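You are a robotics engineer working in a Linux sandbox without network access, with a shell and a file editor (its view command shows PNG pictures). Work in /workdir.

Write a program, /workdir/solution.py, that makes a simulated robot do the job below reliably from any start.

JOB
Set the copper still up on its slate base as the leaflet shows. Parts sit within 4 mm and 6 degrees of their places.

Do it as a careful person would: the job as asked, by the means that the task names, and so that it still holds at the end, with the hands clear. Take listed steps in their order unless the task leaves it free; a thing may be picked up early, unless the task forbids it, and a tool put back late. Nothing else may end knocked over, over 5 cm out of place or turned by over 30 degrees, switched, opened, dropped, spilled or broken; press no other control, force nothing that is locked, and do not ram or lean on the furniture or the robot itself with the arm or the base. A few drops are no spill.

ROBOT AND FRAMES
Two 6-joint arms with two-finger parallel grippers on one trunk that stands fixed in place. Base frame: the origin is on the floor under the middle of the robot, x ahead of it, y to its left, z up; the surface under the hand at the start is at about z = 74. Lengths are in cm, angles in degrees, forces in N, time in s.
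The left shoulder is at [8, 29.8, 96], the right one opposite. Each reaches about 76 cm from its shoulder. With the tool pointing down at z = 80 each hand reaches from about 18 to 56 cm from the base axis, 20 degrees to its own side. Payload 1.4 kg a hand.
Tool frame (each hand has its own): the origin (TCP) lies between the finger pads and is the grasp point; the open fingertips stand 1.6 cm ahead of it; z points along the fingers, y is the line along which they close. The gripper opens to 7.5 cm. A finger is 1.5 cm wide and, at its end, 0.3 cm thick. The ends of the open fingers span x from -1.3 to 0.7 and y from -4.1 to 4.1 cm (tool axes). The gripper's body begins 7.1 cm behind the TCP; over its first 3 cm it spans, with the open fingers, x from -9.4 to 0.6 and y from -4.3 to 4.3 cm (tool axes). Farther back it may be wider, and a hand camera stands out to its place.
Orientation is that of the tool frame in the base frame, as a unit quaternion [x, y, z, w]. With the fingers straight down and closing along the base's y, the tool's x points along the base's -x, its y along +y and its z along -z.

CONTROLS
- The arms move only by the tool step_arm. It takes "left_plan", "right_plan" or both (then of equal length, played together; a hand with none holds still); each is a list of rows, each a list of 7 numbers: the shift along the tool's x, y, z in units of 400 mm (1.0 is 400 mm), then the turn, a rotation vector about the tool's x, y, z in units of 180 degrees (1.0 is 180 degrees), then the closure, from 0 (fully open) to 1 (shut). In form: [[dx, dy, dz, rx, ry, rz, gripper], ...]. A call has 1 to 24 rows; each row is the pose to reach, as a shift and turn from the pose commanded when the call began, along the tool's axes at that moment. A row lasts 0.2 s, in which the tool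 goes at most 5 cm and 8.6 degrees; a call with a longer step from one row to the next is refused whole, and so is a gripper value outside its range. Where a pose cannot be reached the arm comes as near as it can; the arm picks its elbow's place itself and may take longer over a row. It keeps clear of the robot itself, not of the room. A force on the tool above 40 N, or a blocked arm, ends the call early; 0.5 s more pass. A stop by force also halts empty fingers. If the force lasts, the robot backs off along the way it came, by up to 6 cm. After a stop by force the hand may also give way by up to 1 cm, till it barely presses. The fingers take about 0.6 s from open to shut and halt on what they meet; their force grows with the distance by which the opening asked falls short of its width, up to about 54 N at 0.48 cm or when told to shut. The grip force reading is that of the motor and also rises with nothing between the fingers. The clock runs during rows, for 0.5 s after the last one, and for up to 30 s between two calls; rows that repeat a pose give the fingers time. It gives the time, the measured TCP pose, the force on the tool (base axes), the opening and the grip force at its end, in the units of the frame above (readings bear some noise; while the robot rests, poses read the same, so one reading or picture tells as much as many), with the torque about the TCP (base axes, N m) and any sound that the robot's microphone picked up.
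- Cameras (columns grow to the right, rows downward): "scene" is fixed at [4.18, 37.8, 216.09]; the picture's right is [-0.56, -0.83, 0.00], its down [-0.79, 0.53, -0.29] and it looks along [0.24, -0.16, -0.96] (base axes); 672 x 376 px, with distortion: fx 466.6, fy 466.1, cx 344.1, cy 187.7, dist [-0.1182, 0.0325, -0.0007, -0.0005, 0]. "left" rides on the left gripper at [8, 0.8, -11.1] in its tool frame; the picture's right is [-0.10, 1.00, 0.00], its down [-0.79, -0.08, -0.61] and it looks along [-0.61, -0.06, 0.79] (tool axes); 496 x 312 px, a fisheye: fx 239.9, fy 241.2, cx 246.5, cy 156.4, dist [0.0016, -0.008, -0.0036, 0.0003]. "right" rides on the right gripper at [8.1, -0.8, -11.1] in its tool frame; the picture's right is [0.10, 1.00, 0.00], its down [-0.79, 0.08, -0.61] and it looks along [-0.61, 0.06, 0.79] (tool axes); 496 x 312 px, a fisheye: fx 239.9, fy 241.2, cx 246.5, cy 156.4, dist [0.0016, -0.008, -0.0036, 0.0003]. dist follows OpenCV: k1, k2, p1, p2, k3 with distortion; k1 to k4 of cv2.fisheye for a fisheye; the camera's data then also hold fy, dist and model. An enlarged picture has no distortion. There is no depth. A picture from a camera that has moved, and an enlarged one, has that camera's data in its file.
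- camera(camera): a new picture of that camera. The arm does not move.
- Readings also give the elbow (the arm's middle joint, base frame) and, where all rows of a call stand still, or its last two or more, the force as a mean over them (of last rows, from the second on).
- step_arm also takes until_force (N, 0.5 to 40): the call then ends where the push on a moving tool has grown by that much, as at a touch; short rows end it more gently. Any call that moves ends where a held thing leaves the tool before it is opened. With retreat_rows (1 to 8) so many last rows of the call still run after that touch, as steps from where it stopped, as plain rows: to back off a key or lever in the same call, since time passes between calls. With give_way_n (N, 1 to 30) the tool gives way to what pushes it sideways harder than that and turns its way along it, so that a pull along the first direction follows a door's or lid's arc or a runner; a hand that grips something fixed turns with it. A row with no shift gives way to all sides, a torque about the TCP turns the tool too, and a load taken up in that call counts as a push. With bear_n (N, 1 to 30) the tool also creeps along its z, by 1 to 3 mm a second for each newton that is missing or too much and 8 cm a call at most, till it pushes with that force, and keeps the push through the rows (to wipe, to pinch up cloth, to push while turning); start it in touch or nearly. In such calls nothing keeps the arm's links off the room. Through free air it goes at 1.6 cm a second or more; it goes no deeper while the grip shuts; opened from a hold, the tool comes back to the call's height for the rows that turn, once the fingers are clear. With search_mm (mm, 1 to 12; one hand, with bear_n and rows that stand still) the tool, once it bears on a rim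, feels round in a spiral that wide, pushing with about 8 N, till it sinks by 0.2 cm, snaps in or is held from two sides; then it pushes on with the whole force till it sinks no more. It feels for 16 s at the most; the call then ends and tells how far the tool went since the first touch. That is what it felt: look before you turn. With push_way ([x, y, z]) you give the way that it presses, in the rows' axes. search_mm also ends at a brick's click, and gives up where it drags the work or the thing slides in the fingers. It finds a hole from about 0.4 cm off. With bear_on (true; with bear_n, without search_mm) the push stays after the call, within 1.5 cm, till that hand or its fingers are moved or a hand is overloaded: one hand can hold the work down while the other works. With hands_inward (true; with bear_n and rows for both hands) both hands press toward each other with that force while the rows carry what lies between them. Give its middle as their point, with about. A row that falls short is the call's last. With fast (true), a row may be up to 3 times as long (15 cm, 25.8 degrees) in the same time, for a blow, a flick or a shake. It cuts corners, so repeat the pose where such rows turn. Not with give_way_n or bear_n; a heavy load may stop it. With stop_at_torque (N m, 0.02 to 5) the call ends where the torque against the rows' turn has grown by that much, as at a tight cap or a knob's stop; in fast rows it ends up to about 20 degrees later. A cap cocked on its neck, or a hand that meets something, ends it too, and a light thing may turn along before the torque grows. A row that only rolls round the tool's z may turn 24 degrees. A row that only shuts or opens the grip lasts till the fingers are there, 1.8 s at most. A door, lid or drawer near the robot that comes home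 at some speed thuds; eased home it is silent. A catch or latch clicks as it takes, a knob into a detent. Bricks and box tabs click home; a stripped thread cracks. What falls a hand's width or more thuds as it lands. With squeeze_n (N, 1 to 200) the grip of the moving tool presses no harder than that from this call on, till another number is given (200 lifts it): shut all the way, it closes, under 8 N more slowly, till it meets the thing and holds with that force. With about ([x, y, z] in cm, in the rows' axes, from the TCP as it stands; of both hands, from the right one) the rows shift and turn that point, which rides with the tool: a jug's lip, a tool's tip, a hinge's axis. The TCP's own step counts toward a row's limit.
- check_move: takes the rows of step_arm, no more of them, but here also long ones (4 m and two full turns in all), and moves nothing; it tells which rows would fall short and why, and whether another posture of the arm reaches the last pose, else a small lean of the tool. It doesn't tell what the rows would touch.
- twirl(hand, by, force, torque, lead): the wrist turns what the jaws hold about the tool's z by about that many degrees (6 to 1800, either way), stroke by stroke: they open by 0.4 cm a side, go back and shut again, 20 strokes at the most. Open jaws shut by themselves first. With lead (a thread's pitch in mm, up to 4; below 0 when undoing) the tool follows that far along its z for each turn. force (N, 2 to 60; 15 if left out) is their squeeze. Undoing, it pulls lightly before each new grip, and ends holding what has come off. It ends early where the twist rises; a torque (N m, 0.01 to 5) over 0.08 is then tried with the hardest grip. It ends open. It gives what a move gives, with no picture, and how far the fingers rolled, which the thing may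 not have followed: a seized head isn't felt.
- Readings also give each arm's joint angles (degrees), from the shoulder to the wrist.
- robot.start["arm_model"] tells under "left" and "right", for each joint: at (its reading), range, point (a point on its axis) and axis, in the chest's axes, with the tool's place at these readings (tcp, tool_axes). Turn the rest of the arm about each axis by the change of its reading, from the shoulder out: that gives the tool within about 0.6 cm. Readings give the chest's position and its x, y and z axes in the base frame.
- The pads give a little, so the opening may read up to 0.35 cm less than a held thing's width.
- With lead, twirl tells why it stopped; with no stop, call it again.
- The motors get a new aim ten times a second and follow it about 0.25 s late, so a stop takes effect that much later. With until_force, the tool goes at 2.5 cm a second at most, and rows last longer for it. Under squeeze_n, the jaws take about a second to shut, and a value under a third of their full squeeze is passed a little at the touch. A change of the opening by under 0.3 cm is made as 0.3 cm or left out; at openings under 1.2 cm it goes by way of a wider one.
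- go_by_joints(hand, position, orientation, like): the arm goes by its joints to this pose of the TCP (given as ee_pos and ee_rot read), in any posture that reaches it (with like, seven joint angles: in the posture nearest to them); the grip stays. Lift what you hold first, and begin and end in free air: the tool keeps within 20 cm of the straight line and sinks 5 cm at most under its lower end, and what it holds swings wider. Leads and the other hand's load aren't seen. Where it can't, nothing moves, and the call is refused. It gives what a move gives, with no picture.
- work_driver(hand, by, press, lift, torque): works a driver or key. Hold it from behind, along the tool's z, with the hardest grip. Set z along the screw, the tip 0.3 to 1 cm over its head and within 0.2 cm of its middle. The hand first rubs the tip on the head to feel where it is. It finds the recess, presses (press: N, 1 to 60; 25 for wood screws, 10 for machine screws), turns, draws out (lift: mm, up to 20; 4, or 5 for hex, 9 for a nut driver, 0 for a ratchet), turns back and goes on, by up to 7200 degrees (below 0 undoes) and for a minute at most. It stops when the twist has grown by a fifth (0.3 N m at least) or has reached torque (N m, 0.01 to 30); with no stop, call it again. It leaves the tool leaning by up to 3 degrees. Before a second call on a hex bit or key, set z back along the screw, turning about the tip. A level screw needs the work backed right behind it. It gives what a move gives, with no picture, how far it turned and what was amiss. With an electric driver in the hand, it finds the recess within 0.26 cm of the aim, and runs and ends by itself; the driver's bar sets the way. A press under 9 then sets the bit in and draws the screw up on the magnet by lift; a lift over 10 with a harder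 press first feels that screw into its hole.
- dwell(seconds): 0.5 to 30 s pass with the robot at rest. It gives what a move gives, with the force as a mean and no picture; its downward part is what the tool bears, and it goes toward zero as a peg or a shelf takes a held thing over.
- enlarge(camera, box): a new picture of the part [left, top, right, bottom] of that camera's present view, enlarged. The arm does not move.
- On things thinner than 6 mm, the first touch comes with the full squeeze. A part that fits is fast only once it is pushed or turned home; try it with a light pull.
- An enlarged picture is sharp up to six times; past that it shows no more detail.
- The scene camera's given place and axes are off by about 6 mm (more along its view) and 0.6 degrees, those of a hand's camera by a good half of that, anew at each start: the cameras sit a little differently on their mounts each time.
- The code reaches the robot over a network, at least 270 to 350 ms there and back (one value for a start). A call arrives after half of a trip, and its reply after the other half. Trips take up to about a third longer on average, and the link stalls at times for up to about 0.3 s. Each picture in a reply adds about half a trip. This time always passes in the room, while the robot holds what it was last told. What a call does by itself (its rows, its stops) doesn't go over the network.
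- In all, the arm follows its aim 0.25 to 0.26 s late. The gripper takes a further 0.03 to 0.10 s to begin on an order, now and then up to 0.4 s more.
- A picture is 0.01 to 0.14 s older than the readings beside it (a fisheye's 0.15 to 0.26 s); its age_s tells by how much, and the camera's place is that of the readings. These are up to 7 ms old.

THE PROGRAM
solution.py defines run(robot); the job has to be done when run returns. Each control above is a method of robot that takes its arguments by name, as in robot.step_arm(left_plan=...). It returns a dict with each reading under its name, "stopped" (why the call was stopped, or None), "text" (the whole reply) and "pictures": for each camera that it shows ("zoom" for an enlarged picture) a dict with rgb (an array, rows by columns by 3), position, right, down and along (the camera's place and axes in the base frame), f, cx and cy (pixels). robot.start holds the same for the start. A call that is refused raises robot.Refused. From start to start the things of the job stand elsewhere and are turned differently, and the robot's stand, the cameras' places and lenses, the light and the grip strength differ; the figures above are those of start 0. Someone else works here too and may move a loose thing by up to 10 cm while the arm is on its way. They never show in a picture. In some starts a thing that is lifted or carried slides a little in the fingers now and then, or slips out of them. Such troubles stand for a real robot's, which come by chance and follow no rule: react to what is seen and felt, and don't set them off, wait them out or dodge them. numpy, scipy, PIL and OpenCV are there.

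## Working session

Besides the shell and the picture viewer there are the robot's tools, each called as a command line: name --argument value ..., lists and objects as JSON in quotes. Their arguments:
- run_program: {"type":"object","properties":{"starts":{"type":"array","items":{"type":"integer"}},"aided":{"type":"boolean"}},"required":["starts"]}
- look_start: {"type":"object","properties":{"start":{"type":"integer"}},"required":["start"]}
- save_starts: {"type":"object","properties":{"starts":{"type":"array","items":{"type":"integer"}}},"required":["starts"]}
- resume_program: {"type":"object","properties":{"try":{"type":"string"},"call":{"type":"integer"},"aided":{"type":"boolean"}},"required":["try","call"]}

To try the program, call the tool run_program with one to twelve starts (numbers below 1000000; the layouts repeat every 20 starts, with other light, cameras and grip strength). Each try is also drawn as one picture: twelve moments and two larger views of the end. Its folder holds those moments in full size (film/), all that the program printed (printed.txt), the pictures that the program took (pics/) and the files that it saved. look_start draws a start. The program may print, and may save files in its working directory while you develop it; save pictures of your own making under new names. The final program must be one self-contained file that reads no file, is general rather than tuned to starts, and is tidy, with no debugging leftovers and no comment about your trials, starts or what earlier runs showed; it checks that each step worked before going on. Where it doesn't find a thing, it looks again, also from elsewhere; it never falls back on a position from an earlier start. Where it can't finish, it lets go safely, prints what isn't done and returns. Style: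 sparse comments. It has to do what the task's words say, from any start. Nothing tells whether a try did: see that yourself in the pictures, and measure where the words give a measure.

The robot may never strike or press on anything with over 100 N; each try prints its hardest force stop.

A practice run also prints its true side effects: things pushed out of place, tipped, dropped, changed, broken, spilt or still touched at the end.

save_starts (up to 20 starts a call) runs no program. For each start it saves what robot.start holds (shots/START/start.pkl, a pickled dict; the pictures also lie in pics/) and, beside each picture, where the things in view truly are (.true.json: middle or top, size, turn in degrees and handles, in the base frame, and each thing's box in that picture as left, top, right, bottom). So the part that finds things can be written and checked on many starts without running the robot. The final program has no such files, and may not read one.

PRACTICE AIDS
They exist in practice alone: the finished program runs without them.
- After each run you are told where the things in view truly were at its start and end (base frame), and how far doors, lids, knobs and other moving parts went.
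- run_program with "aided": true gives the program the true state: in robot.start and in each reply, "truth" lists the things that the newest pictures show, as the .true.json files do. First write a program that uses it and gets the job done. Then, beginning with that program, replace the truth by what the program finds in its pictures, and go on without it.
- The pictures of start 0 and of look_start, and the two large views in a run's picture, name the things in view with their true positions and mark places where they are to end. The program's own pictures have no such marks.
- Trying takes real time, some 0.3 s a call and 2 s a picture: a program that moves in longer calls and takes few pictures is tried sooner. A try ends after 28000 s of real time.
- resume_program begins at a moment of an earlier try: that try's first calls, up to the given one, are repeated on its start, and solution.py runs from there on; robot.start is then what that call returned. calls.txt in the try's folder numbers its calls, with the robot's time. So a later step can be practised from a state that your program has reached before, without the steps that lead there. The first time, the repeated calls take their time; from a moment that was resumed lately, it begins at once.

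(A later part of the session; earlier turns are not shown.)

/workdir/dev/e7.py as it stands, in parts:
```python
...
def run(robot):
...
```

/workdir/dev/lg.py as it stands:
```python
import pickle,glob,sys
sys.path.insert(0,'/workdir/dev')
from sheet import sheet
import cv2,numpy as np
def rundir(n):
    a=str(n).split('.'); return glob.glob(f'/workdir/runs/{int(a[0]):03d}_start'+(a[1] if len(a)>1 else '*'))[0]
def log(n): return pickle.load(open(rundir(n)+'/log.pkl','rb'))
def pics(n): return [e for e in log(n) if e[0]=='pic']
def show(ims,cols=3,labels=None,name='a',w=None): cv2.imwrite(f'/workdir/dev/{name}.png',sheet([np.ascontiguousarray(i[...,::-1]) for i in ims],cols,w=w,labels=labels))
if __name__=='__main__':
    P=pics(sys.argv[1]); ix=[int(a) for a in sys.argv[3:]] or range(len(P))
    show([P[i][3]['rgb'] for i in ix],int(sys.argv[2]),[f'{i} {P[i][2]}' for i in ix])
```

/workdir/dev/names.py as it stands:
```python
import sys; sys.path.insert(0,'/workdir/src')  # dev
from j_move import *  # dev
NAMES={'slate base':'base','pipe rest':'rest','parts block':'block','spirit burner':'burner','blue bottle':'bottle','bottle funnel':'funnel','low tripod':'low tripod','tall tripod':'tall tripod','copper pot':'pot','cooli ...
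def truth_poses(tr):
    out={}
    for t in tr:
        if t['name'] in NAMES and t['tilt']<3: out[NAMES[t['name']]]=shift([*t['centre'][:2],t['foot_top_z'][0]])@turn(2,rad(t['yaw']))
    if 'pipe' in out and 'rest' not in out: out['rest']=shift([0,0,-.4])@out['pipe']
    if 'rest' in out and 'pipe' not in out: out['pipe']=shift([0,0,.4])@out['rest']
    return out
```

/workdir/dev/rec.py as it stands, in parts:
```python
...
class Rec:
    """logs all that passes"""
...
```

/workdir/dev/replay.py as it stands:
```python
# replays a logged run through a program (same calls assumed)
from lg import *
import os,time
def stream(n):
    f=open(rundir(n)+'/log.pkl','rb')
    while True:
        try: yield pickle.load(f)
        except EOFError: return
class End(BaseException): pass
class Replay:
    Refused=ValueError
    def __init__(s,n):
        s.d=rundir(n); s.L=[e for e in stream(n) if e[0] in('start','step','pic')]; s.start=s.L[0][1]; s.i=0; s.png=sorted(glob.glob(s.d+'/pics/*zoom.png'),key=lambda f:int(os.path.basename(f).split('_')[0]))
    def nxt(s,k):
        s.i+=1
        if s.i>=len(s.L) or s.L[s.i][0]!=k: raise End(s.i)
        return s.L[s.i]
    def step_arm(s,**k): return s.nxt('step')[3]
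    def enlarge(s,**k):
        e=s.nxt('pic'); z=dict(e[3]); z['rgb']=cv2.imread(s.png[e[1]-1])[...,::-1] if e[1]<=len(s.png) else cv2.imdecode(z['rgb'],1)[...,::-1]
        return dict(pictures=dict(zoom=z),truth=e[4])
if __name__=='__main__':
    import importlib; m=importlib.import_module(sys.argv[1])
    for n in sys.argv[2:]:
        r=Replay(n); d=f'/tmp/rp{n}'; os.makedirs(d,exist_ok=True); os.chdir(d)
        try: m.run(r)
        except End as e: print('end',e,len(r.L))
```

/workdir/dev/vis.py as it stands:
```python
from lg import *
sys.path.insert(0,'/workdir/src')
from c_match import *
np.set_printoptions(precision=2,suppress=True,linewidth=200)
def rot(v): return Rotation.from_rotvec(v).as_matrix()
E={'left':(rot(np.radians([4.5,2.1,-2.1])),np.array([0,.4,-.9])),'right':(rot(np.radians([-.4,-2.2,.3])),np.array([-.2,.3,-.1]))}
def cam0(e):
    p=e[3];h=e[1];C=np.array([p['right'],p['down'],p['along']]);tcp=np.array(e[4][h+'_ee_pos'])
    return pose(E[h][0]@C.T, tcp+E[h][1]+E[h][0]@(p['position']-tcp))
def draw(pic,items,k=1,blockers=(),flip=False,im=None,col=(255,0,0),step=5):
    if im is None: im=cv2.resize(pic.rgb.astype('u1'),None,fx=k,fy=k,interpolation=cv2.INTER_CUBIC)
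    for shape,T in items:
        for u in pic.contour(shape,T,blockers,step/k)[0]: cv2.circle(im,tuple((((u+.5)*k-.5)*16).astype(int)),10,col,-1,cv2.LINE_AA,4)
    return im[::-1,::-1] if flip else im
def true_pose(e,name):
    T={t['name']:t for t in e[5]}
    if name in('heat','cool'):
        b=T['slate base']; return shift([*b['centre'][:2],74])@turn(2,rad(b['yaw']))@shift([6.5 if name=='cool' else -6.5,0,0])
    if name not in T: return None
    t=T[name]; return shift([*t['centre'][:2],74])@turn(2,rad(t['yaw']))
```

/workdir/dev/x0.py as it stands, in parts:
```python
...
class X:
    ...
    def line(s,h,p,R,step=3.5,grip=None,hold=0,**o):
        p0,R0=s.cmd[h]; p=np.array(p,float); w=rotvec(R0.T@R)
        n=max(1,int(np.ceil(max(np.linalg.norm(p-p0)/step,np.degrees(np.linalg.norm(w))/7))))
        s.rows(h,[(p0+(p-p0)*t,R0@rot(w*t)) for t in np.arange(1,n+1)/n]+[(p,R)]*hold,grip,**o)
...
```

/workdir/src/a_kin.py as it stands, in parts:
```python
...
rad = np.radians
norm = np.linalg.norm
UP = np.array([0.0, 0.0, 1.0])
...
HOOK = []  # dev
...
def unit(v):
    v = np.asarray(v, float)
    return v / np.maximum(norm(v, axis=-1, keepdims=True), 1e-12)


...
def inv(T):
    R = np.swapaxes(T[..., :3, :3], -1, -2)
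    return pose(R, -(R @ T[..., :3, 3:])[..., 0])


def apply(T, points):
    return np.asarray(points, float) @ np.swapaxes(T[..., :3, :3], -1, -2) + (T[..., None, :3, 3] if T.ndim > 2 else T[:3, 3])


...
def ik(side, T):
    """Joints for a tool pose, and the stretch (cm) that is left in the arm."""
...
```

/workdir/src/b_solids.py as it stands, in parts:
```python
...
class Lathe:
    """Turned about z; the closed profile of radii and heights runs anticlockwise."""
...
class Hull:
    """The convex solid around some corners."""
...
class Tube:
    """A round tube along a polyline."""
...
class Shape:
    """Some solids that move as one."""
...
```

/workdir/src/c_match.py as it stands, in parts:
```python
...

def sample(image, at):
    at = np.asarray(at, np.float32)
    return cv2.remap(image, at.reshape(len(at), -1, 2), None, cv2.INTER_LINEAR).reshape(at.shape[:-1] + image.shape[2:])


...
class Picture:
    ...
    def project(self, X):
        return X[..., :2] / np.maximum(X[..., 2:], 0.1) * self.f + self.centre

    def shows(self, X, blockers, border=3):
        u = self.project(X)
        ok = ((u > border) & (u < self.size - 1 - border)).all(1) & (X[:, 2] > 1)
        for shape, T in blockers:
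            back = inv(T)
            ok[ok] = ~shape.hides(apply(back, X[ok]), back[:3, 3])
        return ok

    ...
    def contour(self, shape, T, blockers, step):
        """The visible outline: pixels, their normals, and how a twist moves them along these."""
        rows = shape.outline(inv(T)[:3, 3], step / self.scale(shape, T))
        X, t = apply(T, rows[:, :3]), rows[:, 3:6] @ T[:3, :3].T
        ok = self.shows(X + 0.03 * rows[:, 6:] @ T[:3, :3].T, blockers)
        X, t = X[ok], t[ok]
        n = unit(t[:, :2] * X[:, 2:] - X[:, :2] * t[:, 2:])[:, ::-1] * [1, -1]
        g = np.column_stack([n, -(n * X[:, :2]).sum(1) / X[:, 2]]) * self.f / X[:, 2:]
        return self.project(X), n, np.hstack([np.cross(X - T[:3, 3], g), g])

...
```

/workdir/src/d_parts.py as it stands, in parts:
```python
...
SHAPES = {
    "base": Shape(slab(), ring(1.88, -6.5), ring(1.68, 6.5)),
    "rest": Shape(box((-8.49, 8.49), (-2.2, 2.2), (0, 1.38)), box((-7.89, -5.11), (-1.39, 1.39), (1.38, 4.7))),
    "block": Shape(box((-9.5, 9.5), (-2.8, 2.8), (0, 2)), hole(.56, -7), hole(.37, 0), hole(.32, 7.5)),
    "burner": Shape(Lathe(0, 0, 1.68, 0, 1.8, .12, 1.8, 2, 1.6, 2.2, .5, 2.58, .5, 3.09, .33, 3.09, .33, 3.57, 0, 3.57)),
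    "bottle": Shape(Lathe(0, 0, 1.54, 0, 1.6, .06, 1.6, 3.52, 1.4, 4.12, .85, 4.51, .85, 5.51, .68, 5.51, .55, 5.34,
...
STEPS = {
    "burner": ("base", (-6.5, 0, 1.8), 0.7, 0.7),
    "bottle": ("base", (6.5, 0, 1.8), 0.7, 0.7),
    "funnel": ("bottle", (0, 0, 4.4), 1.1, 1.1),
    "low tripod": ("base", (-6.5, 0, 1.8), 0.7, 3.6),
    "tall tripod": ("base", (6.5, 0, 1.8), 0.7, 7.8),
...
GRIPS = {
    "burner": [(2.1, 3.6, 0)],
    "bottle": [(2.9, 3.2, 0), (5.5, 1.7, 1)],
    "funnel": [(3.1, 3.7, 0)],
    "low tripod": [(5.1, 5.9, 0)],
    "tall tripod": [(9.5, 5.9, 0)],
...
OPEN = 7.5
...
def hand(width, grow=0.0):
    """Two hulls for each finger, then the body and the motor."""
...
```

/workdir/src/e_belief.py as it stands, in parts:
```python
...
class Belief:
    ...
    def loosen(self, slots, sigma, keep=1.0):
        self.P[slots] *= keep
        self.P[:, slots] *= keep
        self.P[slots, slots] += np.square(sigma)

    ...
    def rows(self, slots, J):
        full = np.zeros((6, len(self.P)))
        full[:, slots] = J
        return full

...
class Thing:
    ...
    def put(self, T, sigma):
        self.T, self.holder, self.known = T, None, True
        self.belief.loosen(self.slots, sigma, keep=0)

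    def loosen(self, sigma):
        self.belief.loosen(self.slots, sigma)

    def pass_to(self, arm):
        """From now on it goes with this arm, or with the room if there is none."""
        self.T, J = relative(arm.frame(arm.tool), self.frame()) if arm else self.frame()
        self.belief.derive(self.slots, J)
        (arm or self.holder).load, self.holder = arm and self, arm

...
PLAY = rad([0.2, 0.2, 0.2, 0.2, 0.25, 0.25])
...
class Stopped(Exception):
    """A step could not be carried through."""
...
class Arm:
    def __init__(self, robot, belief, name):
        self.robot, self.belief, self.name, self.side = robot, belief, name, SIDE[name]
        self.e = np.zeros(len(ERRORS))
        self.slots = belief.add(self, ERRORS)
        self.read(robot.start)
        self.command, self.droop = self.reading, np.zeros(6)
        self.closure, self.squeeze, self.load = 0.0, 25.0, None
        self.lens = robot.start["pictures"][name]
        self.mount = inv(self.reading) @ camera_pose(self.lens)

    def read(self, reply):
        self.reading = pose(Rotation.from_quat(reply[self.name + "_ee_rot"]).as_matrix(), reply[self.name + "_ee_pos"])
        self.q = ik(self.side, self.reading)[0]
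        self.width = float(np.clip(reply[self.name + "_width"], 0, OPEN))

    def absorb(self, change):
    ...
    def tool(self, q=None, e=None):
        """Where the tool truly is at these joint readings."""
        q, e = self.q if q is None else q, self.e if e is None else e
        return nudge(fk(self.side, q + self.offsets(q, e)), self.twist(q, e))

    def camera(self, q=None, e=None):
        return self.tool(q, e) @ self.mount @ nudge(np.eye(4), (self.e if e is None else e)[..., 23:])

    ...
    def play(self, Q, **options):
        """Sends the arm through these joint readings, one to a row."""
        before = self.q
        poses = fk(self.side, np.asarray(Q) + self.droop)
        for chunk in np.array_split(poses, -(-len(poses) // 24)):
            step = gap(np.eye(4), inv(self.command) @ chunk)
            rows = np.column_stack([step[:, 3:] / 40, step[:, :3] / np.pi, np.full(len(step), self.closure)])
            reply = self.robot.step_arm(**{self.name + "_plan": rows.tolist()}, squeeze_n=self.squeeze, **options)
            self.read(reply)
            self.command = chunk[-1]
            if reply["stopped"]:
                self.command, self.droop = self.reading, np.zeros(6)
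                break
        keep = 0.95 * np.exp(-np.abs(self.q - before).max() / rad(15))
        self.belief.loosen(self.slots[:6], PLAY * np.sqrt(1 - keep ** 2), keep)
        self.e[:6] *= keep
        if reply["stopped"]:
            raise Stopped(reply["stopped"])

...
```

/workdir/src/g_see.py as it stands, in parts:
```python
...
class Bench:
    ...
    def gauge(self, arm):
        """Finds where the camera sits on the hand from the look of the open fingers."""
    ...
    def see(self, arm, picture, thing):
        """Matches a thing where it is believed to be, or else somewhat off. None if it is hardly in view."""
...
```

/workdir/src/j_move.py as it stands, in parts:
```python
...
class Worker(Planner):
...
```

```bash
cd /workdir/dev; cat > an3.py <<'EOF'
# estimated minus true offset of a held part from its support, along / across the view and upward
from replay import *
from names import *
np.set_printoptions(precision=2,suppress=True,linewidth=200)
def load(f):
    f=open(f,'rb')
    while True:
        try: yield pickle.load(f)
        except EOFError: return
def report(files,verbose=True):
  R={}; P={}
  for f in files:
    tr=None; seen={}
    for e in load(f):
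        if e[0]=='pic' and e[4]: tr={NAMES.get(t['name']):t for t in e[4]}; seen.update(tr)
        if e[0]!='state' or not tr: continue
        s=e[2]; T=s['things']; cam=s['cam']
        est=lambda n:apply(T[n],(SHAPES[n].low+SHAPES[n].high)/2*[1,1,0]+[0,0,tr.get(n,seen[n])['size'][2]/2 if 0 else SHAPES[n].high[2]/2])
        for n,(sup,at,sink,free) in STEPS.items():
            if n in tr and sup in seen and n in T and sup in T and s['width']<GRIPS[n][0][1]+.3 and norm(T[n][:3,3]-s['tool'][:3,3])<11:
                d=apply(inv(T[sup]),apply(T[n],[-6.5,0,3.3] if n=='pipe' else [0,0,0]))-at
                if np.hypot(*d[:2])<.5 and sink<d[2]<sink+1.5:
                    err=(est(n)-est(sup))-(np.array(tr[n]['centre'])-seen[sup]['centre']); v=unit((T[n][:3,3]-cam[:3,3])*[1,1,0])
                    R.setdefault(n,{}).setdefault(f,[]).append([err@v,err@np.cross(UP,v),err[2]])
  for n,d in R.items():
    m=np.array([np.mean(v,0) for v in d.values()]); print(n.ljust(12),'mean',m.mean(0),'sd',m.std(0),*(('along',m[:,0],'across',m[:,1]) if verbose else ()))
if __name__=='__main__': report([f for a in sys.argv[1:] for f in glob.glob(a)])
EOF
python3 an3.py '/tmp/rp14.*/log.pkl'
```

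```text
burner       mean [ 0.23  0.01 -0.21] sd [0.05 0.04 0.02] along [0.27 0.3  0.17 0.19] across [ 0.06  0.02 -0.01 -0.04]
bottle       mean [ 0.19  0.02 -0.13] sd [0.03 0.02 0.03] along [0.2  0.22 0.14 0.2 ] across [-0.01  0.05 -0.01  0.03]
funnel       mean [ 0.37 -0.02 -0.22] sd [0.05 0.03 0.01] along [0.31 0.33 0.41 0.43] across [-0.05 -0.01 -0.03  0.02]
low tripod   mean [ 0.02  0.   -0.03] sd [0.03 0.05 0.03] along [ 0.05  0.04 -0.01 -0.01] across [ 0.08 -0.04  0.   -0.03]
tall tripod  mean [-0.    0.   -0.04] sd [0.04 0.02 0.02] along [-0.01  0.06 -0.03 -0.03] across [-0.02  0.02 -0.01  0.02]
pot          mean [ 0.28  0.03 -0.14] sd [0.03 0.03 0.02] along [0.31 0.25 0.31 0.27] across [ 0.04 -0.02  0.03  0.05]
bucket       mean [ 0.14 -0.03 -0.07] sd [0.03 0.04 0.02] along [0.13 0.15 0.17 0.1 ] across [-0.03 -0.06 -0.07  0.04]
steam plate  mean [-0.14  0.02  0.17] sd [0.03 0.06 0.01] along [-0.18 -0.11 -0.13 -0.14] across [ 0.03 -0.07  0.02  0.09]
coil         mean [-0.09 -0.03  0.08] sd [0.02 0.02 0.03] along [-0.07 -0.1  -0.09 -0.11] across [-0.01  0.01 -0.05 -0.05]
column       mean [-0.07 -0.03  0.17] sd [0.04 0.06 0.01] along [-0.12 -0.05 -0.1  -0.02] across [ 0.02 -0.02 -0.12 -0.01]
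basket       mean [-0.33  0.06  0.08] sd [0.38 0.03 0.05] along [-0.11 -0.98 -0.11 -0.11] across [0.03 0.11 0.03 0.06]
```

```bash
cd /workdir/dev; cat > ops.py <<'EOF'
from names import *  # dev
def record_ops(put):
    """logs the belief's operations, so that the filter can be run again offline"""
    depth=[0]
    def wrap(cls,name,enc,after=False):
        f=getattr(cls,name); f=getattr(f,'orig',f)
        def g(s,*a,**k):
            top=not depth[0]; depth[0]+=1
            if top and not after: put('op',name,*enc(s,*a,**k))
            try: return f(s,*a,**k)
            finally:
                depth[0]-=1
                if top and after: put('op',name,*enc(s,*a,**k))
        g.orig=f; setattr(cls,name,g)
    wrap(Thing,'put',lambda s,T,sg:(s.name,T,sg)); wrap(Thing,'loosen',lambda s,sg:(s.name,sg)); wrap(Thing,'pass_to',lambda s,a:(s.name,a and a.name))
    wrap(Bench,'see',lambda s,a,p,t,*r,**k:(a.name,t.name,r,k)); wrap(Bench,'gauge',lambda s,a:(a.name,),True)
EOF
cat > t.py <<'EOF'
from replay import *
import e7,ops,rec
n=sys.argv[1]; r=Replay(n); os.chdir(f'/tmp/rp{n}')
I=rec.Rec.__init__
def init(s,robot): I(s,robot); ops.record_ops(s.put)
rec.Rec.__init__=init
e7.run(r)
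EOF
(python3 t.py 14.1 & python3 t.py 14.2; wait; python3 t.py 14.7 & python3 t.py 14.9; wait); for s in 1 2 7 9; do cp /tmp/rp14.$s/log.pkl ../runs/014_start$s/log.pkl;  cp /tmp/rp14.$s/log.txt ../runs/014_start$s/log.txt; rm -rf ../runs/014_start$s/pics; done; cp -r /workdir/src /workdir/dev/src_v14; cat refine.py | cut -c1-200
```

```text
failed basket
failed basket
failed basket
failed basket
from vis import *
import b_solids
from scipy.spatial import cKDTree
_sp=b_solids.spread; tape=[]; mode=[None,0]
def sp(l,s):
    if mode[0]=='play': mode[1]+=1; return tape[mode[1]-1]
    r=_sp(l,s)
    if mode[0]=='rec': tape.append(r)
    return r
b_solids.spread=sp
def refine(make,p0,sig,views,widths=(.08,.06,.04,.03,.02,.015,.012),rotsig=.02):
    """views: [pic,T,guess,blockers]; make(p)->Shape"""
    p=np.array(p0,float); p0=p.copy(); sig=np.array(sig,float); m=len(p); free=np.nonzero(sig>0)[0]; dl=.002
    for wd in widths:
        sh=make(p); pert=[make(p+dl*np.eye(m)[j]) for j in free]; data=[]
        for v in views:
            pic,T,G,bl=v; sc=pic.scale(sh,T); eye=inv(T)[:3,3]; step=5/sc
            tape.clear(); mode[0]='rec'; rows=sh.outline(eye,step); mode[0]=None
            X=apply(T,rows[:,:3]); ok=pic.shows(X+.03*rows[:,6:]@T[:3,:3].T,bl); rows=rows[ok];X=X[ok]
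            t=rows[:,3:6]@T[:3,:3].T; n=unit(t[:,:2]*X[:,2:]-X[:,:2]*t[:,2:])[:,::-1]*[1,-1]
            g=np.column_stack([n,-(n*X[:,:2]).sum(1)/X[:,2]])*pic.f/X[:,2:]; J=np.hstack([np.cross(X-T[:3,3],g),g]); K=np.zeros((len(X),len(free)))
            for j,s2 in enumerate(pert):
                mode[:]=['play',0]; r2=np.vstack([s.outline(eye,step) for s in s2.solids]); mode[0]=None
                d,i=cKDTree(r2[:,:6]*[1,1,1,.1,.1,.1]).query(rows[:,:6]*[1,1,1,.1,.1,.1])
                K[:,j]=((r2[i,:3]-rows[:,:3])@T[:3,:3].T*g).sum(1)/dl*(d<15*dl)
            w=np.hypot(.6,wd*sc); off,st=pic.crossings(pic.project(X),n,3*w,0); data.append([J,K,off,st,w,np.zeros(6)])
        dp=np.zeros(len(free))
        for it in range(8):
            A=np.diag(1/sig[free]**2); B=-A@(p-p0)[free]; back=[]
            for v,(J,K,off,st,w,x) in zip(views,data):
                r=off-(J@x+K@dp)[:,None]; k=st*np.exp(-.5*(r/w)**2); tot=k.sum(1); ww=tot/(tot+.15)/w**2*.3; tg=(k*off).sum(1)/(tot+1e-9)
                P=np.diag([1/rotsig**2]*3+[.3]*3); H=J.T@(J*ww[:,None])+P; b=J.T@(ww*tg)-P@gap(v[2],v[1]); C=J.T@(K*ww[:,None]); Hi=np.linalg.inv(H)
                A+=K.T@(K*ww[:,None])-C.T@Hi@C; B+=K.T@(ww*tg)-C.T@Hi@b; back.append((Hi,b,C))
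            dp=np.linalg.solve(A,B)
            for d,(Hi,b,C) in zip(data,back): d[5]=Hi@(b-C@dp)
        p[free]+=dp
        for v,d in zip(views,data): v[1]=nudge(v[1],d[5])
    sd=np.zeros(m); sd[free]=np.sqrt(np.diag(np.linalg.inv(A)))
    return p,sd
def lathe_params(shape,s=.12):
    L=[x for x in shape.solids if isinstance(x,Lathe)]; other=[x for x in shape.solids if not isinstance(x,Lathe)]
    P=np.vstack([l.p for l in L]); rs=np.unique(P[:,0].round(4)); zs=np.unique(P[:,1].round(4))
    idx=[np.column_stack([np.searchsorted(rs,l.p[:,0].round(4)),len(rs)+np.searchsorted(zs,l.p[:,1].round(4))]) for l in L]
    sig=np.full(len(rs)+len(zs),s); sig[0]*=rs[0]>0; sig[len(rs)]=0; sig[len(rs)-1]=.005; sig[-1]=.03
    return (lambda p:Shape(*[Lathe(*p[i].ravel(),at=l.at) for i,l in zip(idx,L)],*other)),np.r_[rs,zs],sig,idx
def fmt(p,sd,idx,s=.12): return ' | '.join(', '.join(','.join(('%.2f'%p[k]).rstrip('0').rstrip('.')+('?' if sd[k]>s*.4 else '') for k in v) for v in i) for i in idx)
```

```bash
cd /workdir/dev; python3 - <<'EOF'
import re
p='/workdir/src/e_belief.py'; s=open(p).read()
s=s.replace('''        self.read(robot.start)
        self.command, self.droop = self.reading, np.zeros(6)
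''','''        self.q = np.zeros(6)
        self.read(robot.start)
        self.command, self.droop, self.trust = self.reading, np.zeros(6), 0
''')
s=s.replace('''        self.q = ik(self.side, self.reading)[0]
        self.width = float(np.clip(reply[self.name + "_width"], 0, OPEN))
''','''        before, self.q = self.q, ik(self.side, self.reading)[0]
        self.width = float(np.clip(reply[self.name + "_width"], 0, OPEN))
        keep = 0.95 * np.exp(-np.abs(self.q - before).max() / rad(15))
        self.belief.loosen(self.slots[:6], PLAY * np.sqrt(1 - keep ** 2), keep)
        self.e[:6] *= keep
''')
s=s.replace('''        before = self.q
        poses = fk''','''        poses = fk''')
s=s.replace('''                self.command, self.droop = self.reading, np.zeros(6)
                break
        keep = 0.95 * np.exp(-np.abs(self.q - before).max() / rad(15))
        self.belief.loosen(self.slots[:6], PLAY * np.sqrt(1 - keep ** 2), keep)
        self.e[:6] *= keep
        if reply["stopped"]:
            raise Stopped(reply["stopped"])
''','''                self.command, self.droop = self.reading, np.zeros(6)
                raise Stopped(reply["stopped"])
''')
open(p,'w').write(s)
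EOF
cat > refilter.py <<'EOF'
# runs the filter again over a logged run, with the present code
from replay import *
from names import *
import g_see
def refilter(n,out=None,hook=None,stop=None):
    L=stream(n); st=next(L)[1]; cur={}
    class R: start=st; enlarge=staticmethod(lambda **k:dict(pictures=dict(zoom=cur['z'])))
    b=Worker(R); A={a.name:a for a in b.arms}; f=open(out,'wb') if out else None; line=[]; HOOK[:]=[lambda k,*a:line.append((k,*a))]; S={}
    for e in L:
        if e[0]=='step':
            for h in A:
                if h+'_plan' in e[2]: A[h].read(e[3])
        elif e[0]=='pic':
            if stop and e[1]>stop: break
            z=dict(e[3]); z['rgb']=cv2.imdecode(z['rgb'],1)[...,::-1]; cur.update(z=z,np=e[1],truth=e[4]); a=A[e[2]['camera']]; pic=a.enlarge(np.zeros((1,3))); line.clear()
            if f: pickle.dump(('pic',e[1],0,0,e[4]),f)
        elif e[0]=='op':
            if e[1]=='gauge': b.gauge(A[e[2]])
            elif e[1]=='see':
                b.see(A[e[2]],pic,b.things[e[3]],*e[4],**e[5])
                if line and line[-1][0]=='see': S.setdefault(e[3],[]).append(line[-1][3]); line.clear()
                if hook: hook(b,A[e[2]],pic,b.things[e[3]],cur)
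            elif e[1]=='pass_to': b.things[e[2]].pass_to(A.get(e[3]))
            else: getattr(b.things[e[2]],e[1])(*e[3:])
        elif e[0]=='state' and f:
            pickle.dump(('state',e[1],dict(arm=a.name,width=a.width,cam=a.camera(),tool=a.tool(),things={k:t.world for k,t in b.things.items() if t.known})),f)
    if f: f.close()
    return b,S
def job(a):
    n,code=a; exec(code); return refilter(n,f'/tmp/rf{n}.pkl')[1]
def many(runs,code='',verbose=False):
    from multiprocessing import Pool; import an3
    with Pool(2) as p: S=p.map(job,[(n,code) for n in runs],1)
    an3.report([f'/tmp/rf{n}.pkl' for n in runs],verbose); print(' '.join(f"{k[:6]}:{np.median([x for s in S for x in s.get(k,[])])*100:.0f}" for k in SHAPES if any(k in s for s in S)))
if __name__=='__main__': many(sys.argv[1].split(','),sys.argv[2] if len(sys.argv)>2 else '',True)
EOF
time python3 refilter.py 14.1,14.2,14.7,14.9
```

```text
burner       mean [ 0.23  0.01 -0.21] sd [0.05 0.04 0.02] along [0.27 0.29 0.19 0.17] across [ 0.06  0.02 -0.04 -0.01]
bottle       mean [ 0.19  0.02 -0.13] sd [0.03 0.02 0.03] along [0.2  0.22 0.2  0.14] across [-0.01  0.04  0.03 -0.01]
funnel       mean [ 0.37 -0.02 -0.22] sd [0.05 0.03 0.01] along [0.31 0.33 0.43 0.41] across [-0.05 -0.01  0.02 -0.03]
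low tripod   mean [ 0.02  0.   -0.03] sd [0.03 0.05 0.03] along [ 0.04  0.04 -0.01 -0.01] across [ 0.08 -0.04 -0.03  0.  ]
pot          mean [ 0.28  0.03 -0.14] sd [0.03 0.03 0.02] along [0.32 0.24 0.27 0.31] across [ 0.04 -0.02  0.05  0.03]
bucket       mean [ 0.14 -0.03 -0.07] sd [0.03 0.04 0.03] along [0.14 0.15 0.1  0.17] across [-0.03 -0.06  0.04 -0.06]
steam plate  mean [-0.14  0.02  0.17] sd [0.03 0.06 0.01] along [-0.18 -0.11 -0.14 -0.13] across [ 0.03 -0.07  0.09  0.04]
coil         mean [-0.1  -0.03  0.08] sd [0.02 0.02 0.02] along [-0.07 -0.1  -0.11 -0.11] across [-0.01  0.01 -0.05 -0.05]
column       mean [-0.07 -0.03  0.17] sd [0.04 0.06 0.01] along [-0.12 -0.05 -0.02 -0.11] across [ 0.03 -0.03 -0.01 -0.13]
basket       mean [-0.32  0.06  0.08] sd [0.38 0.03 0.05] along [-0.11 -0.98 -0.11 -0.1 ] across [0.03 0.11 0.06 0.04]
tall tripod  mean [ 0.    0.01 -0.04] sd [0.04 0.02 0.02] along [ 0.06 -0.03 -0.03] across [ 0.02  0.02 -0.01]
base:84 rest:72 block:76 burner:70 bottle:75 funnel:68 low tr:63 tall t:64 pot:72 bucket:76 steam :72 coil:71 column:75 basket:71
real	1m3.175s
user	1m50.151s
sys	0m5.860s
```

```bash
cd /workdir/dev; python3 - <<'EOF'
p='/workdir/src/c_match.py'; s=open(p).read()
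s=s.replace('''        X, t = apply(T, rows[:, :3]), rows[:, 3:6] @ T[:3, :3].T
        ok = self.shows(X + 0.03 * rows[:, 6:] @ T[:3, :3].T, blockers)
        X, t = X[ok], t[ok]
''','''        X, t, out = apply(T, rows[:, :3]), rows[:, 3:6] @ T[:3, :3].T, rows[:, 6:] @ T[:3, :3].T
        ok = self.shows(X + 0.03 * out, blockers)
        X, t = (X - GLARE * X[:, 2:] * out)[ok], t[ok]
''')
s=s.replace('''

def sample(''','''GLARE = 0.0015  # the angle by which a thing's edges seem to lie inside it


def sample(''',1)
open(p,'w').write(s)
EOF
python3 refilter.py 14.1,14.2,14.7,14.9 | cut -c1-60;  python3 refilter.py 14.1,14.2,14.7,14.9 | tail -1
```

```text
burner       mean [ 0.11  0.01 -0.19] sd [0.07 0.04 0.02] al
bottle       mean [ 0.14  0.01 -0.15] sd [0.02 0.03 0.04] al
funnel       mean [ 0.38 -0.02 -0.28] sd [0.04 0.03 0.02] al
low tripod   mean [ 0.06  0.   -0.07] sd [0.03 0.04 0.03] al
tall tripod  mean [-0.03  0.   -0.08] sd [0.1  0.03 0.04] al
pot          mean [ 0.26  0.03 -0.17] sd [0.03 0.03 0.02] al
bucket       mean [ 0.14 -0.04 -0.09] sd [0.04 0.04 0.02] al
steam plate  mean [-0.14  0.02  0.16] sd [0.02 0.05 0.02] al
coil         mean [-0.05 -0.02  0.06] sd [0.03 0.02 0.03] al
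column       mean [-0.07 -0.03  0.13] sd [0.04 0.05 0.02] al
basket       mean [-0.29  0.06  0.05] sd [0.37 0.04 0.05] al
base:78 rest:71 block:75 burner:68 bottle:72 funnel:64 low t
base:78 rest:71 block:75 burner:68 bottle:72 funnel:64 low tr:56 tall t:63 pot:67 bucket:70 steam :73 coil:60 column:64 basket:66
```

```bash
cd /workdir/dev; python3 - <<'EOF'
p='/workdir/src/c_match.py'; s=open(p).read()
s=s.replace('''        X, t, out = apply(T, rows[:, :3]), rows[:, 3:6] @ T[:3, :3].T, rows[:, 6:] @ T[:3, :3].T
        ok = self.shows(X + 0.03 * out, blockers)
        X, t = (X - GLARE * X[:, 2:] * out)[ok], t[ok]
''','''        X, t = apply(T, rows[:, :3]), rows[:, 3:6] @ T[:3, :3].T
        ok = self.shows(X + 0.03 * rows[:, 6:] @ T[:3, :3].T, blockers)
        X, t = X[ok], t[ok]
''')
s=s.replace('''GLARE = 0.0015  # the angle by which a thing's edges seem to lie inside it
''','')
open(p,'w').write(s)
EOF
cat > sv.py <<'EOF'
# sv.py run cols zoom pic[:thing] ... : pictures with the logged belief drawn in
from replay import *
from names import *
from vis import draw
def views(n,want,f=None):
    P={}; S={}
    for e in stream(n):
        if e[0]=='pic' and e[1] in want: P[e[1]]=e
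        if e[0]=='state' and e[1] in want: S[e[1]]=e[2]
    return P,S
def getpic(e):
    z=dict(e[3]); z['rgb']=cv2.imdecode(z['rgb'],1)[...,::-1]; return Picture(z)
if __name__=='__main__':
    n,cols,W=sys.argv[1],int(sys.argv[2]),int(sys.argv[3]); A=[a.split(':') for a in sys.argv[4:]]; P,S=views(n,[int(a[0]) for a in A]); ims=[]
    for a in A:
        k=int(a[0]); pic=getpic(P[k]); s=S.get(k); z=1
        if s:
            back=inv(s['cam']); items={m:(SHAPES[m],back@T) for m,T in s['things'].items()}
            if len(a)>1 and a[1]!='raw':
                u=pic.project(apply(items[a[1]][1],SHAPES[a[1]].corners)); c=(u.min(0)+u.max(0))/2; r=(u.max(0)-u.min(0)).max()*.58; z=W/2/r
        else: items={}
        im=cv2.resize(pic.rgb.astype('u1'),None,fx=z,fy=z,interpolation=cv2.INTER_CUBIC)
        if a[-1]!='raw':
            for m,it in items.items():
                if apply(it[1],it[0].middle)[2]>3: draw(pic,[it],z,[v for o,v in items.items() if o!=m]+[(hand(round(w,1),.1),back@T) for T,w in s['tools'].values()],im=im,col=(0,255,0),step=7)
        im=cv2.getRectSubPix(im,(W,W),tuple(c*z)) if z!=1 else cv2.resize(im,(W,W),interpolation=cv2.INTER_AREA)
        ims.append(im[::-1,::-1])
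    show(ims,cols,[':'.join(a) for a in A])
EOF
rm -f a.png; python3 sv.py 14.7 3 480 61:funnel 54:funnel 65:funnel 30:burner 135:pot 141:pot
```

```text
(no output)
```

View /workdir/dev/a.png

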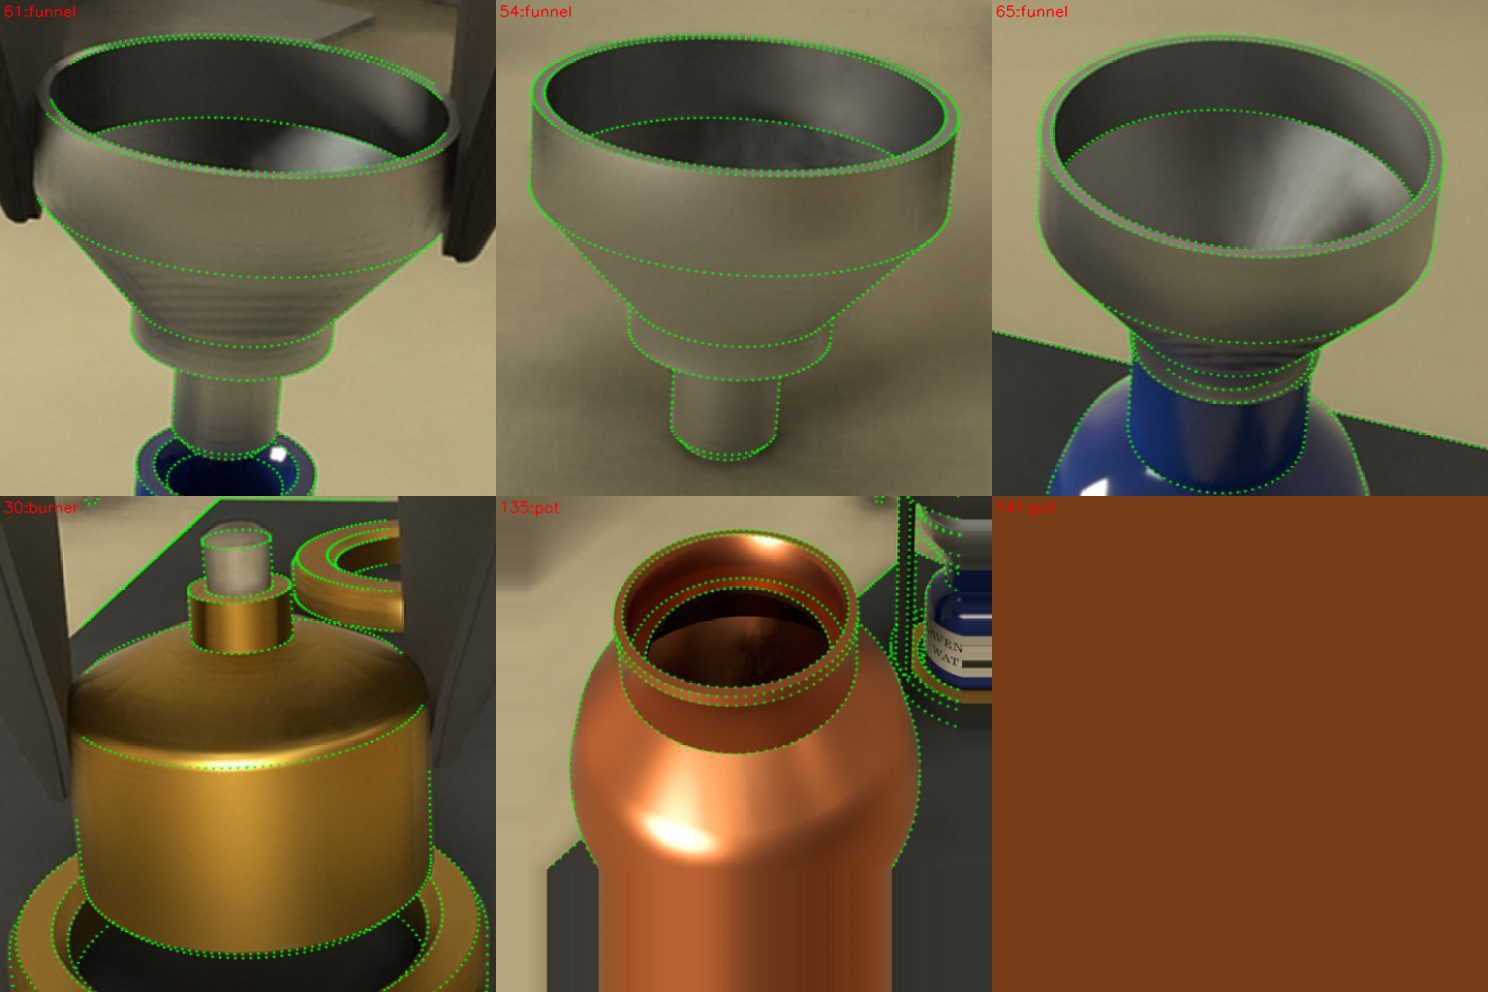

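```bash
cd /workdir/dev; cat > scale.py <<'EOF'
from names import *
ORIG=dict(SHAPES)
def scaled(shape,s):
    def one(x):
        if isinstance(x,Lathe): return Lathe(*(x.p*s).ravel(),at=x.at)
        if isinstance(x,Hull): return Hull(x.corners*s)
        return Tube(np.vstack([x.a,x.a[-1]+x.d[-1]])*s,x.r*s)
    return Shape(*map(one,shape.solids))
def rescale(**k):
    for n,s in k.items(): n=n.replace('_',' '); SHAPES[n]=scaled(ORIG[n],s)
EOF
python3 refilter.py 14.1,14.2,14.7,14.9 "import scale; scale.rescale(burner=.982,bottle=.987,funnel=.979,pot=.984,bucket=.993,column=.99,steam_plate=.995,basket=.995,coil=.998)"
```

```text
burner       mean [-0.01  0.01 -0.08] sd [0.04 0.03 0.02] along [ 0.01  0.05 -0.03 -0.04] across [ 0.06  0.02 -0.02  0.  ]
bottle       mean [ 0.01  0.02 -0.02] sd [0.03 0.02 0.04] along [ 0.02  0.04  0.01 -0.04] across [-0.    0.05  0.04 -0.  ]
funnel       mean [ 0.26 -0.01 -0.23] sd [0.05 0.03 0.01] along [0.21 0.21 0.32 0.29] across [-0.05 -0.01  0.03 -0.02]
low tripod   mean [ 0.01  0.01 -0.03] sd [0.03 0.05 0.03] along [ 0.04  0.04 -0.01 -0.02] across [ 0.08 -0.04 -0.02  0.  ]
tall tripod  mean [ 0.    0.   -0.04] sd [0.04 0.02 0.02] along [ 0.02  0.06 -0.03 -0.03] across [-0.02  0.02  0.03 -0.01]
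pot          mean [0.06 0.03 0.03] sd [0.03 0.03 0.01] along [0.08 0.03 0.03 0.09] across [ 0.05 -0.02  0.06  0.04]
bucket       mean [ 0.04 -0.02  0.  ] sd [0.02 0.04 0.02] along [0.04 0.05 0.   0.07] across [-0.02 -0.06  0.05 -0.05]
steam plate  mean [ 0.01  0.01 -0.02] sd [0.02 0.06 0.02] along [-0.02  0.04  0.01 -0.01] across [ 0.03 -0.07  0.08  0.  ]
coil         mean [-0.04 -0.02  0.01] sd [0.02 0.02 0.02] along [-0.   -0.06 -0.06 -0.05] across [-0.01  0.01 -0.03 -0.04]
column       mean [-0.01 -0.03  0.02] sd [0.04 0.06 0.01] along [-0.05  0.04  0.03 -0.05] across [ 0.02 -0.02 -0.01 -0.13]
basket       mean [-0.02  0.02 -0.  ] sd [0.02 0.02 0.01] along [-0.03  0.   -0.03 -0.02] across [ 0.02 -0.    0.05  0.03]
base:83 rest:72 block:75 burner:70 bottle:75 funnel:69 low tr:63 tall t:64 pot:72 bucket:76 steam :72 coil:71 column:75 basket:71
```

```bash
cd /workdir/dev; python3 - <<'EOF'
import re
p='/workdir/src/d_parts.py'; s=open(p).read()
def sc(name,k):
    global s
    m=re.search(r'    "%s": Shape\(Lathe\((.*?)\)(?=\)|, knob)'%name,s,re.S)
    f=lambda x:(('%.2f'%(float(x.group())*k)).rstrip('0').rstrip('.').lstrip('0') or '0')
    s=s[:m.start(1)]+re.sub(r'\d*\.?\d+',f,m.group(1))+s[m.end(1):]
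for n,k in dict(burner=.982,bottle=.987,funnel=.961,pot=.981,bucket=.991,column=.99).items(): sc(n,k)
sc('steam plate',.995); sc('basket',.995)
s=s.replace('.32, 3.03, .32, 3.51, 0, 3.51','.32, 3.03, .32, 3.5, 0, 3.6')
open(p,'w').write(s)
EOF
sed -n '/^SHAPES/,/^}/p' ../src/d_parts.py; grep -n -B1 -A6 "PICK column\|placed column" ../runs/014_start7/log.txt | head -30
```

```text
SHAPES = {
    "base": Shape(slab(), ring(1.88, -6.5), ring(1.68, 6.5)),
    "rest": Shape(box((-8.49, 8.49), (-2.2, 2.2), (0, 1.38)), box((-7.89, -5.11), (-1.39, 1.39), (1.38, 4.7))),
    "block": Shape(box((-9.5, 9.5), (-2.8, 2.8), (0, 2)), hole(.56, -7), hole(.37, 0), hole(.32, 7.5)),
    "burner": Shape(Lathe(0, 0, 1.65, 0, 1.77, .12, 1.77, 1.96, 1.57, 2.16, .49, 2.53, .49, 3.03, .32, 3.03, .32, 3.5, 0, 3.6)),
    "bottle": Shape(Lathe(0, 0, 1.52, 0, 1.58, .06, 1.58, 3.47, 1.38, 4.07, .84, 4.45, .84, 5.44, .67, 5.44, .54, 5.27,
                          .54, 4.19, 0, 4.19)),
    "funnel": Shape(Lathe(.29, 0, .37, 0, .47, .12, .47, 1.07, .88, 1.07, .88, 1.37, 1.78, 2.43, 1.78, 3.24, 1.67, 3.24,
                          1.67, 2.45, .29, .86)),
    "low tripod": tripod(5.4),
    "tall tripod": tripod(9.8),
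    "pot": Shape(Lathe(0, 0, 2.14, 0, 2.18, .69, 3.1, .69, 3.87, 1.42, 4.21, 2.48, 4.21, 2.95, 3.87, 4.06, 2.8, 5.18,
                       2.8, 6.37, 2.84, 6.37, 2.84, 6.57, 2.62, 6.57, 2.62, 5.18, 2.22, 5.18, 2.22, .98, 0, .98)),
    "bucket": Shape(Lathe(0, 0, 2.16, 0, 2.2, .67, 2.78, .67, 2.78, 6.76, 2.83, 6.76, 2.83, 6.98, 2.62, 6.98, 2.62, .84, 0, .84)),
    "steam plate": Shape(Lathe(0, 0, 2.44, 0, 2.44, .25, 0, .25), knob(.25, 2.7)),
    "coil": Shape(Lathe(0, 0, .15, 0, .29, .25, .29, 1.61, 1.19, 1.61, 1.19, 1.78, 0, 1.78), helix(),
                  Lathe(0, 7, .29, 7, .84, 7.8, .84, 9.8, .71, 9.8, .56, 9.6, .56, 8.6, 0, 8.6)),
    "column": Shape(Lathe(2.15, 0, 2.37, 0, 2.55, .78, 2.79, .78, 2.79, 5.57, 2.83, 5.57, 2.83, 5.79, 2.62, 5.79,
                          2.62, 1.73, 2.15, 1.73)),
    "basket": Shape(Lathe(0, 0, 2.32, 0, 2.44, .19, 2.44, 2.19, 2.33, 2.19, 2.33, 1.88, 0, 1.88), knob(1.89, 4.52)),
    "dome": Shape(Lathe(0, 0, 2.38, 0, 2.6, .8, 2.86, .8, 2.95, 1.64, 2.95, 2.14, 2.61, 3.07, 1.82, 3.87, 1.14, 4.33,
                        .85, 4.63, .85, 5.8, .72, 5.8, .55, 5.54, .55, 4.5, 0, 4.5)),
    "pipe": Shape(Lathe(0, 3.3, .48, 3.3, .48, 4.3, .85, 4.3, .85, 4.8, .74, 4.8, .74, 7.2, .43, 7.2, .29, 7.08, .29, 6, 0, 6,
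                        at=(-6.5, 0, 0)), Tube(NECK, 0.58),
                  Lathe(0, 0, .48, 0, .48, 1, .84, 1, .84, 1.5, 0, 1.5, at=(6.5, 0, 0))),
    "thermometer": Shape(Lathe(0, 0, .12, 0, .24, .19, .24, 1.39, 1.48, 1.39, 1.6, 1.5, 1.6, 2.59, 1.43, 2.7, 0, 2.7)),
}
407-     plan column 0.07
408:PICK column left tilt 35 t=945 c480 cpu 25
409-   p204 c486 column:76
410-   p205 c488 column:82
411-     appr -0.04 -0.03 -0.09
412-     closed 5.57 5.60
413-   p206 c492 column:82
414-PLACE column left on pot t=974 c492
--
430-   p215 c513 base:100 pot:69 column:81
431:     placed column 0.04 0.11 0.31
432-     plan basket 0.99
433-PICK basket left tilt 35 t=1016 c513 cpu 27
434-   p216 c517 basket:82
435-   p217 c519 basket:88
436-   p218 c521 basket:87
437-     appr -0.10 0.05 -0.21
```

```bash
cd /workdir/dev; rm -f a.png; python3 sv.py 14.7 3 440 215:column:raw 215:column 228:column 204:column 226:raw 203:coil
```

```text
(no output)
```

View /workdir/dev/a.png

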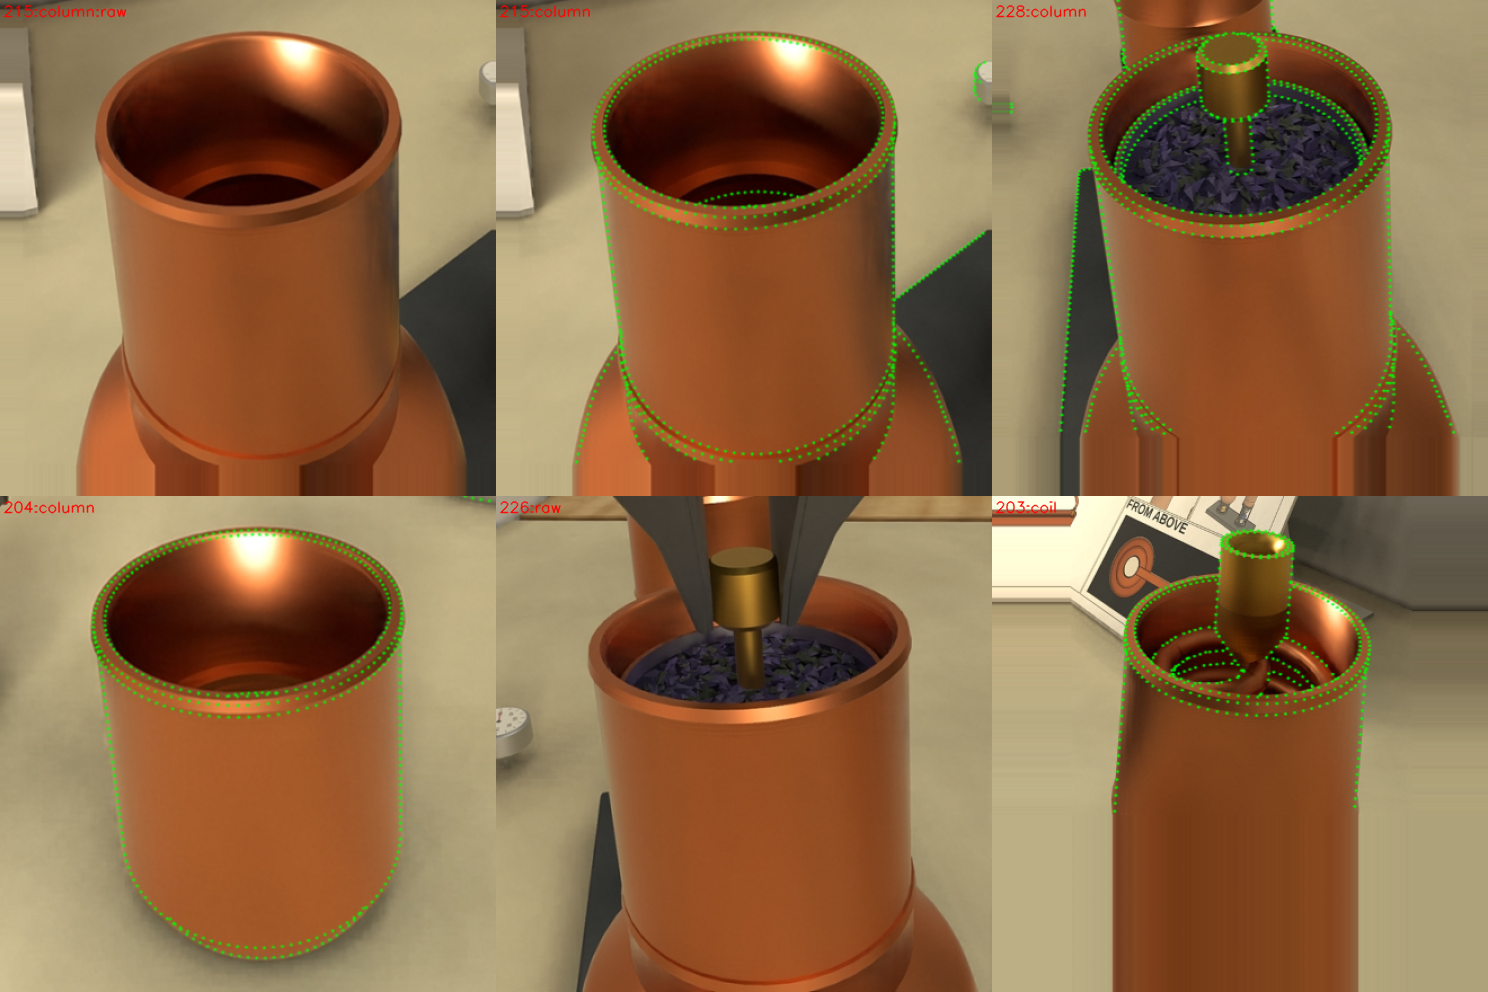

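```bash
cd /workdir/dev; grep -E "plan|PLACE" ../runs/014_start1/log.txt | head -8; grep -E "plan|PLACE" ../runs/014_start2/log.txt | head -30 | tr '\n' ';'; cat pl.py
```

```text
     plan burner 2.96
PLACE burner left on None t=94 c47
     plan burner 2.92
PLACE burner left on base t=149 c75
     plan bottle 1.40
PLACE bottle right on base t=227 c110
     plan funnel 0.32
PLACE funnel right on bottle t=288 c138
     plan burner 2.92;PLACE burner right on base t=104 c52;     plan bottle 0.97;PLACE bottle right on base t=183 c91;     plan funnel 0.19;PLACE funnel right on bottle t=254 c127;     plan low tripod 0.85;PLACE low tripod right on base t=328 c163;     plan tall tripod 0.86;PLACE tall tripod right on base t=410 c203;     plan pot 0.35;     plan pot 0.02;PLACE pot left on low tripod t=513 c254;     plan bucket 0.40;PLACE bucket right on tall tripod t=606 c298;     plan steam plate 0.93;PLACE steam plate left on pot t=700 c344;     plan coil 1.45;PLACE coil right on bucket t=781 c381;     plan column 0.65;PLACE column left on pot t=885 c431;     plan basket 1.29;PLACE basket left on column t=958 c466;     plan basket 1.54;PLACE basket left on column t=1024 c497;PLACE basket left on None t=1054 c511;     plan basket 3.78;PLACE basket left on None t=1129 c549;     plan basket 3.79;PLACE basket left on column t=1183 c576;from fake import *
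import time
np.set_printoptions(precision=1,suppress=True,linewidth=200)
def setup(k,cls=Planner):
    r=Fake(k); b=cls(r)
    for n,T in truth_poses(r.start['truth']).items(): b.things[n].put(T,doubt(.1,.5,.03,.02))
    for a in b.arms: a.q=a.solve(shift([27,50*a.side,105])@aim(.8*a.side,.35))[0]
    return b
if __name__=='__main__':
  print({n:len(grasps(n)[0]) for n in STEPS}); print(' '*22,' '.join(f'{n[:8]:8}' for n in STEPS))
  for k in [int(a) for a in sys.argv[1:]] or range(20):
    b=setup(k); out=[]; t0=time.time()
    for n in STEPS:
        p=b.things[n]; s=b.seat(p)
        B=b.efforts(p,s).min(2)+grasps(n)[2]
        if not p.known: out.append('?')
        else:
            A=b.efforts(p,Site(None,p.T)).min(2); C=A+B; i,j=np.unravel_index(C.argmin(),C.shape); G=grasps(n)[0][j,0]
            if np.isfinite(C.min()): out.append(f"{'LR'[i]}{np.degrees(np.arctan2(G[0,2],-G[2,2])) if n!='pipe' else angle(G[:3,2],-UP):.0f}:{C.min():.0f}")
            else: out.append('['+''.join(h for h,c in zip('lr',A.min(1)) if c<99)+'>'+''.join(h for h,c in zip('lr',B.min(1)) if c<99)+']')
        p.put(s.world,np.zeros(6))
    T=b.things['base'].T; print(f'{k:2} {T[0,3]:3.0f} {T[1,3]:3.0f} {np.degrees(np.arctan2(T[1,0],T[0,0])):4.0f} {time.time()-t0:4.1f}s',' '.join(f'{o:8}' for o in out))
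```

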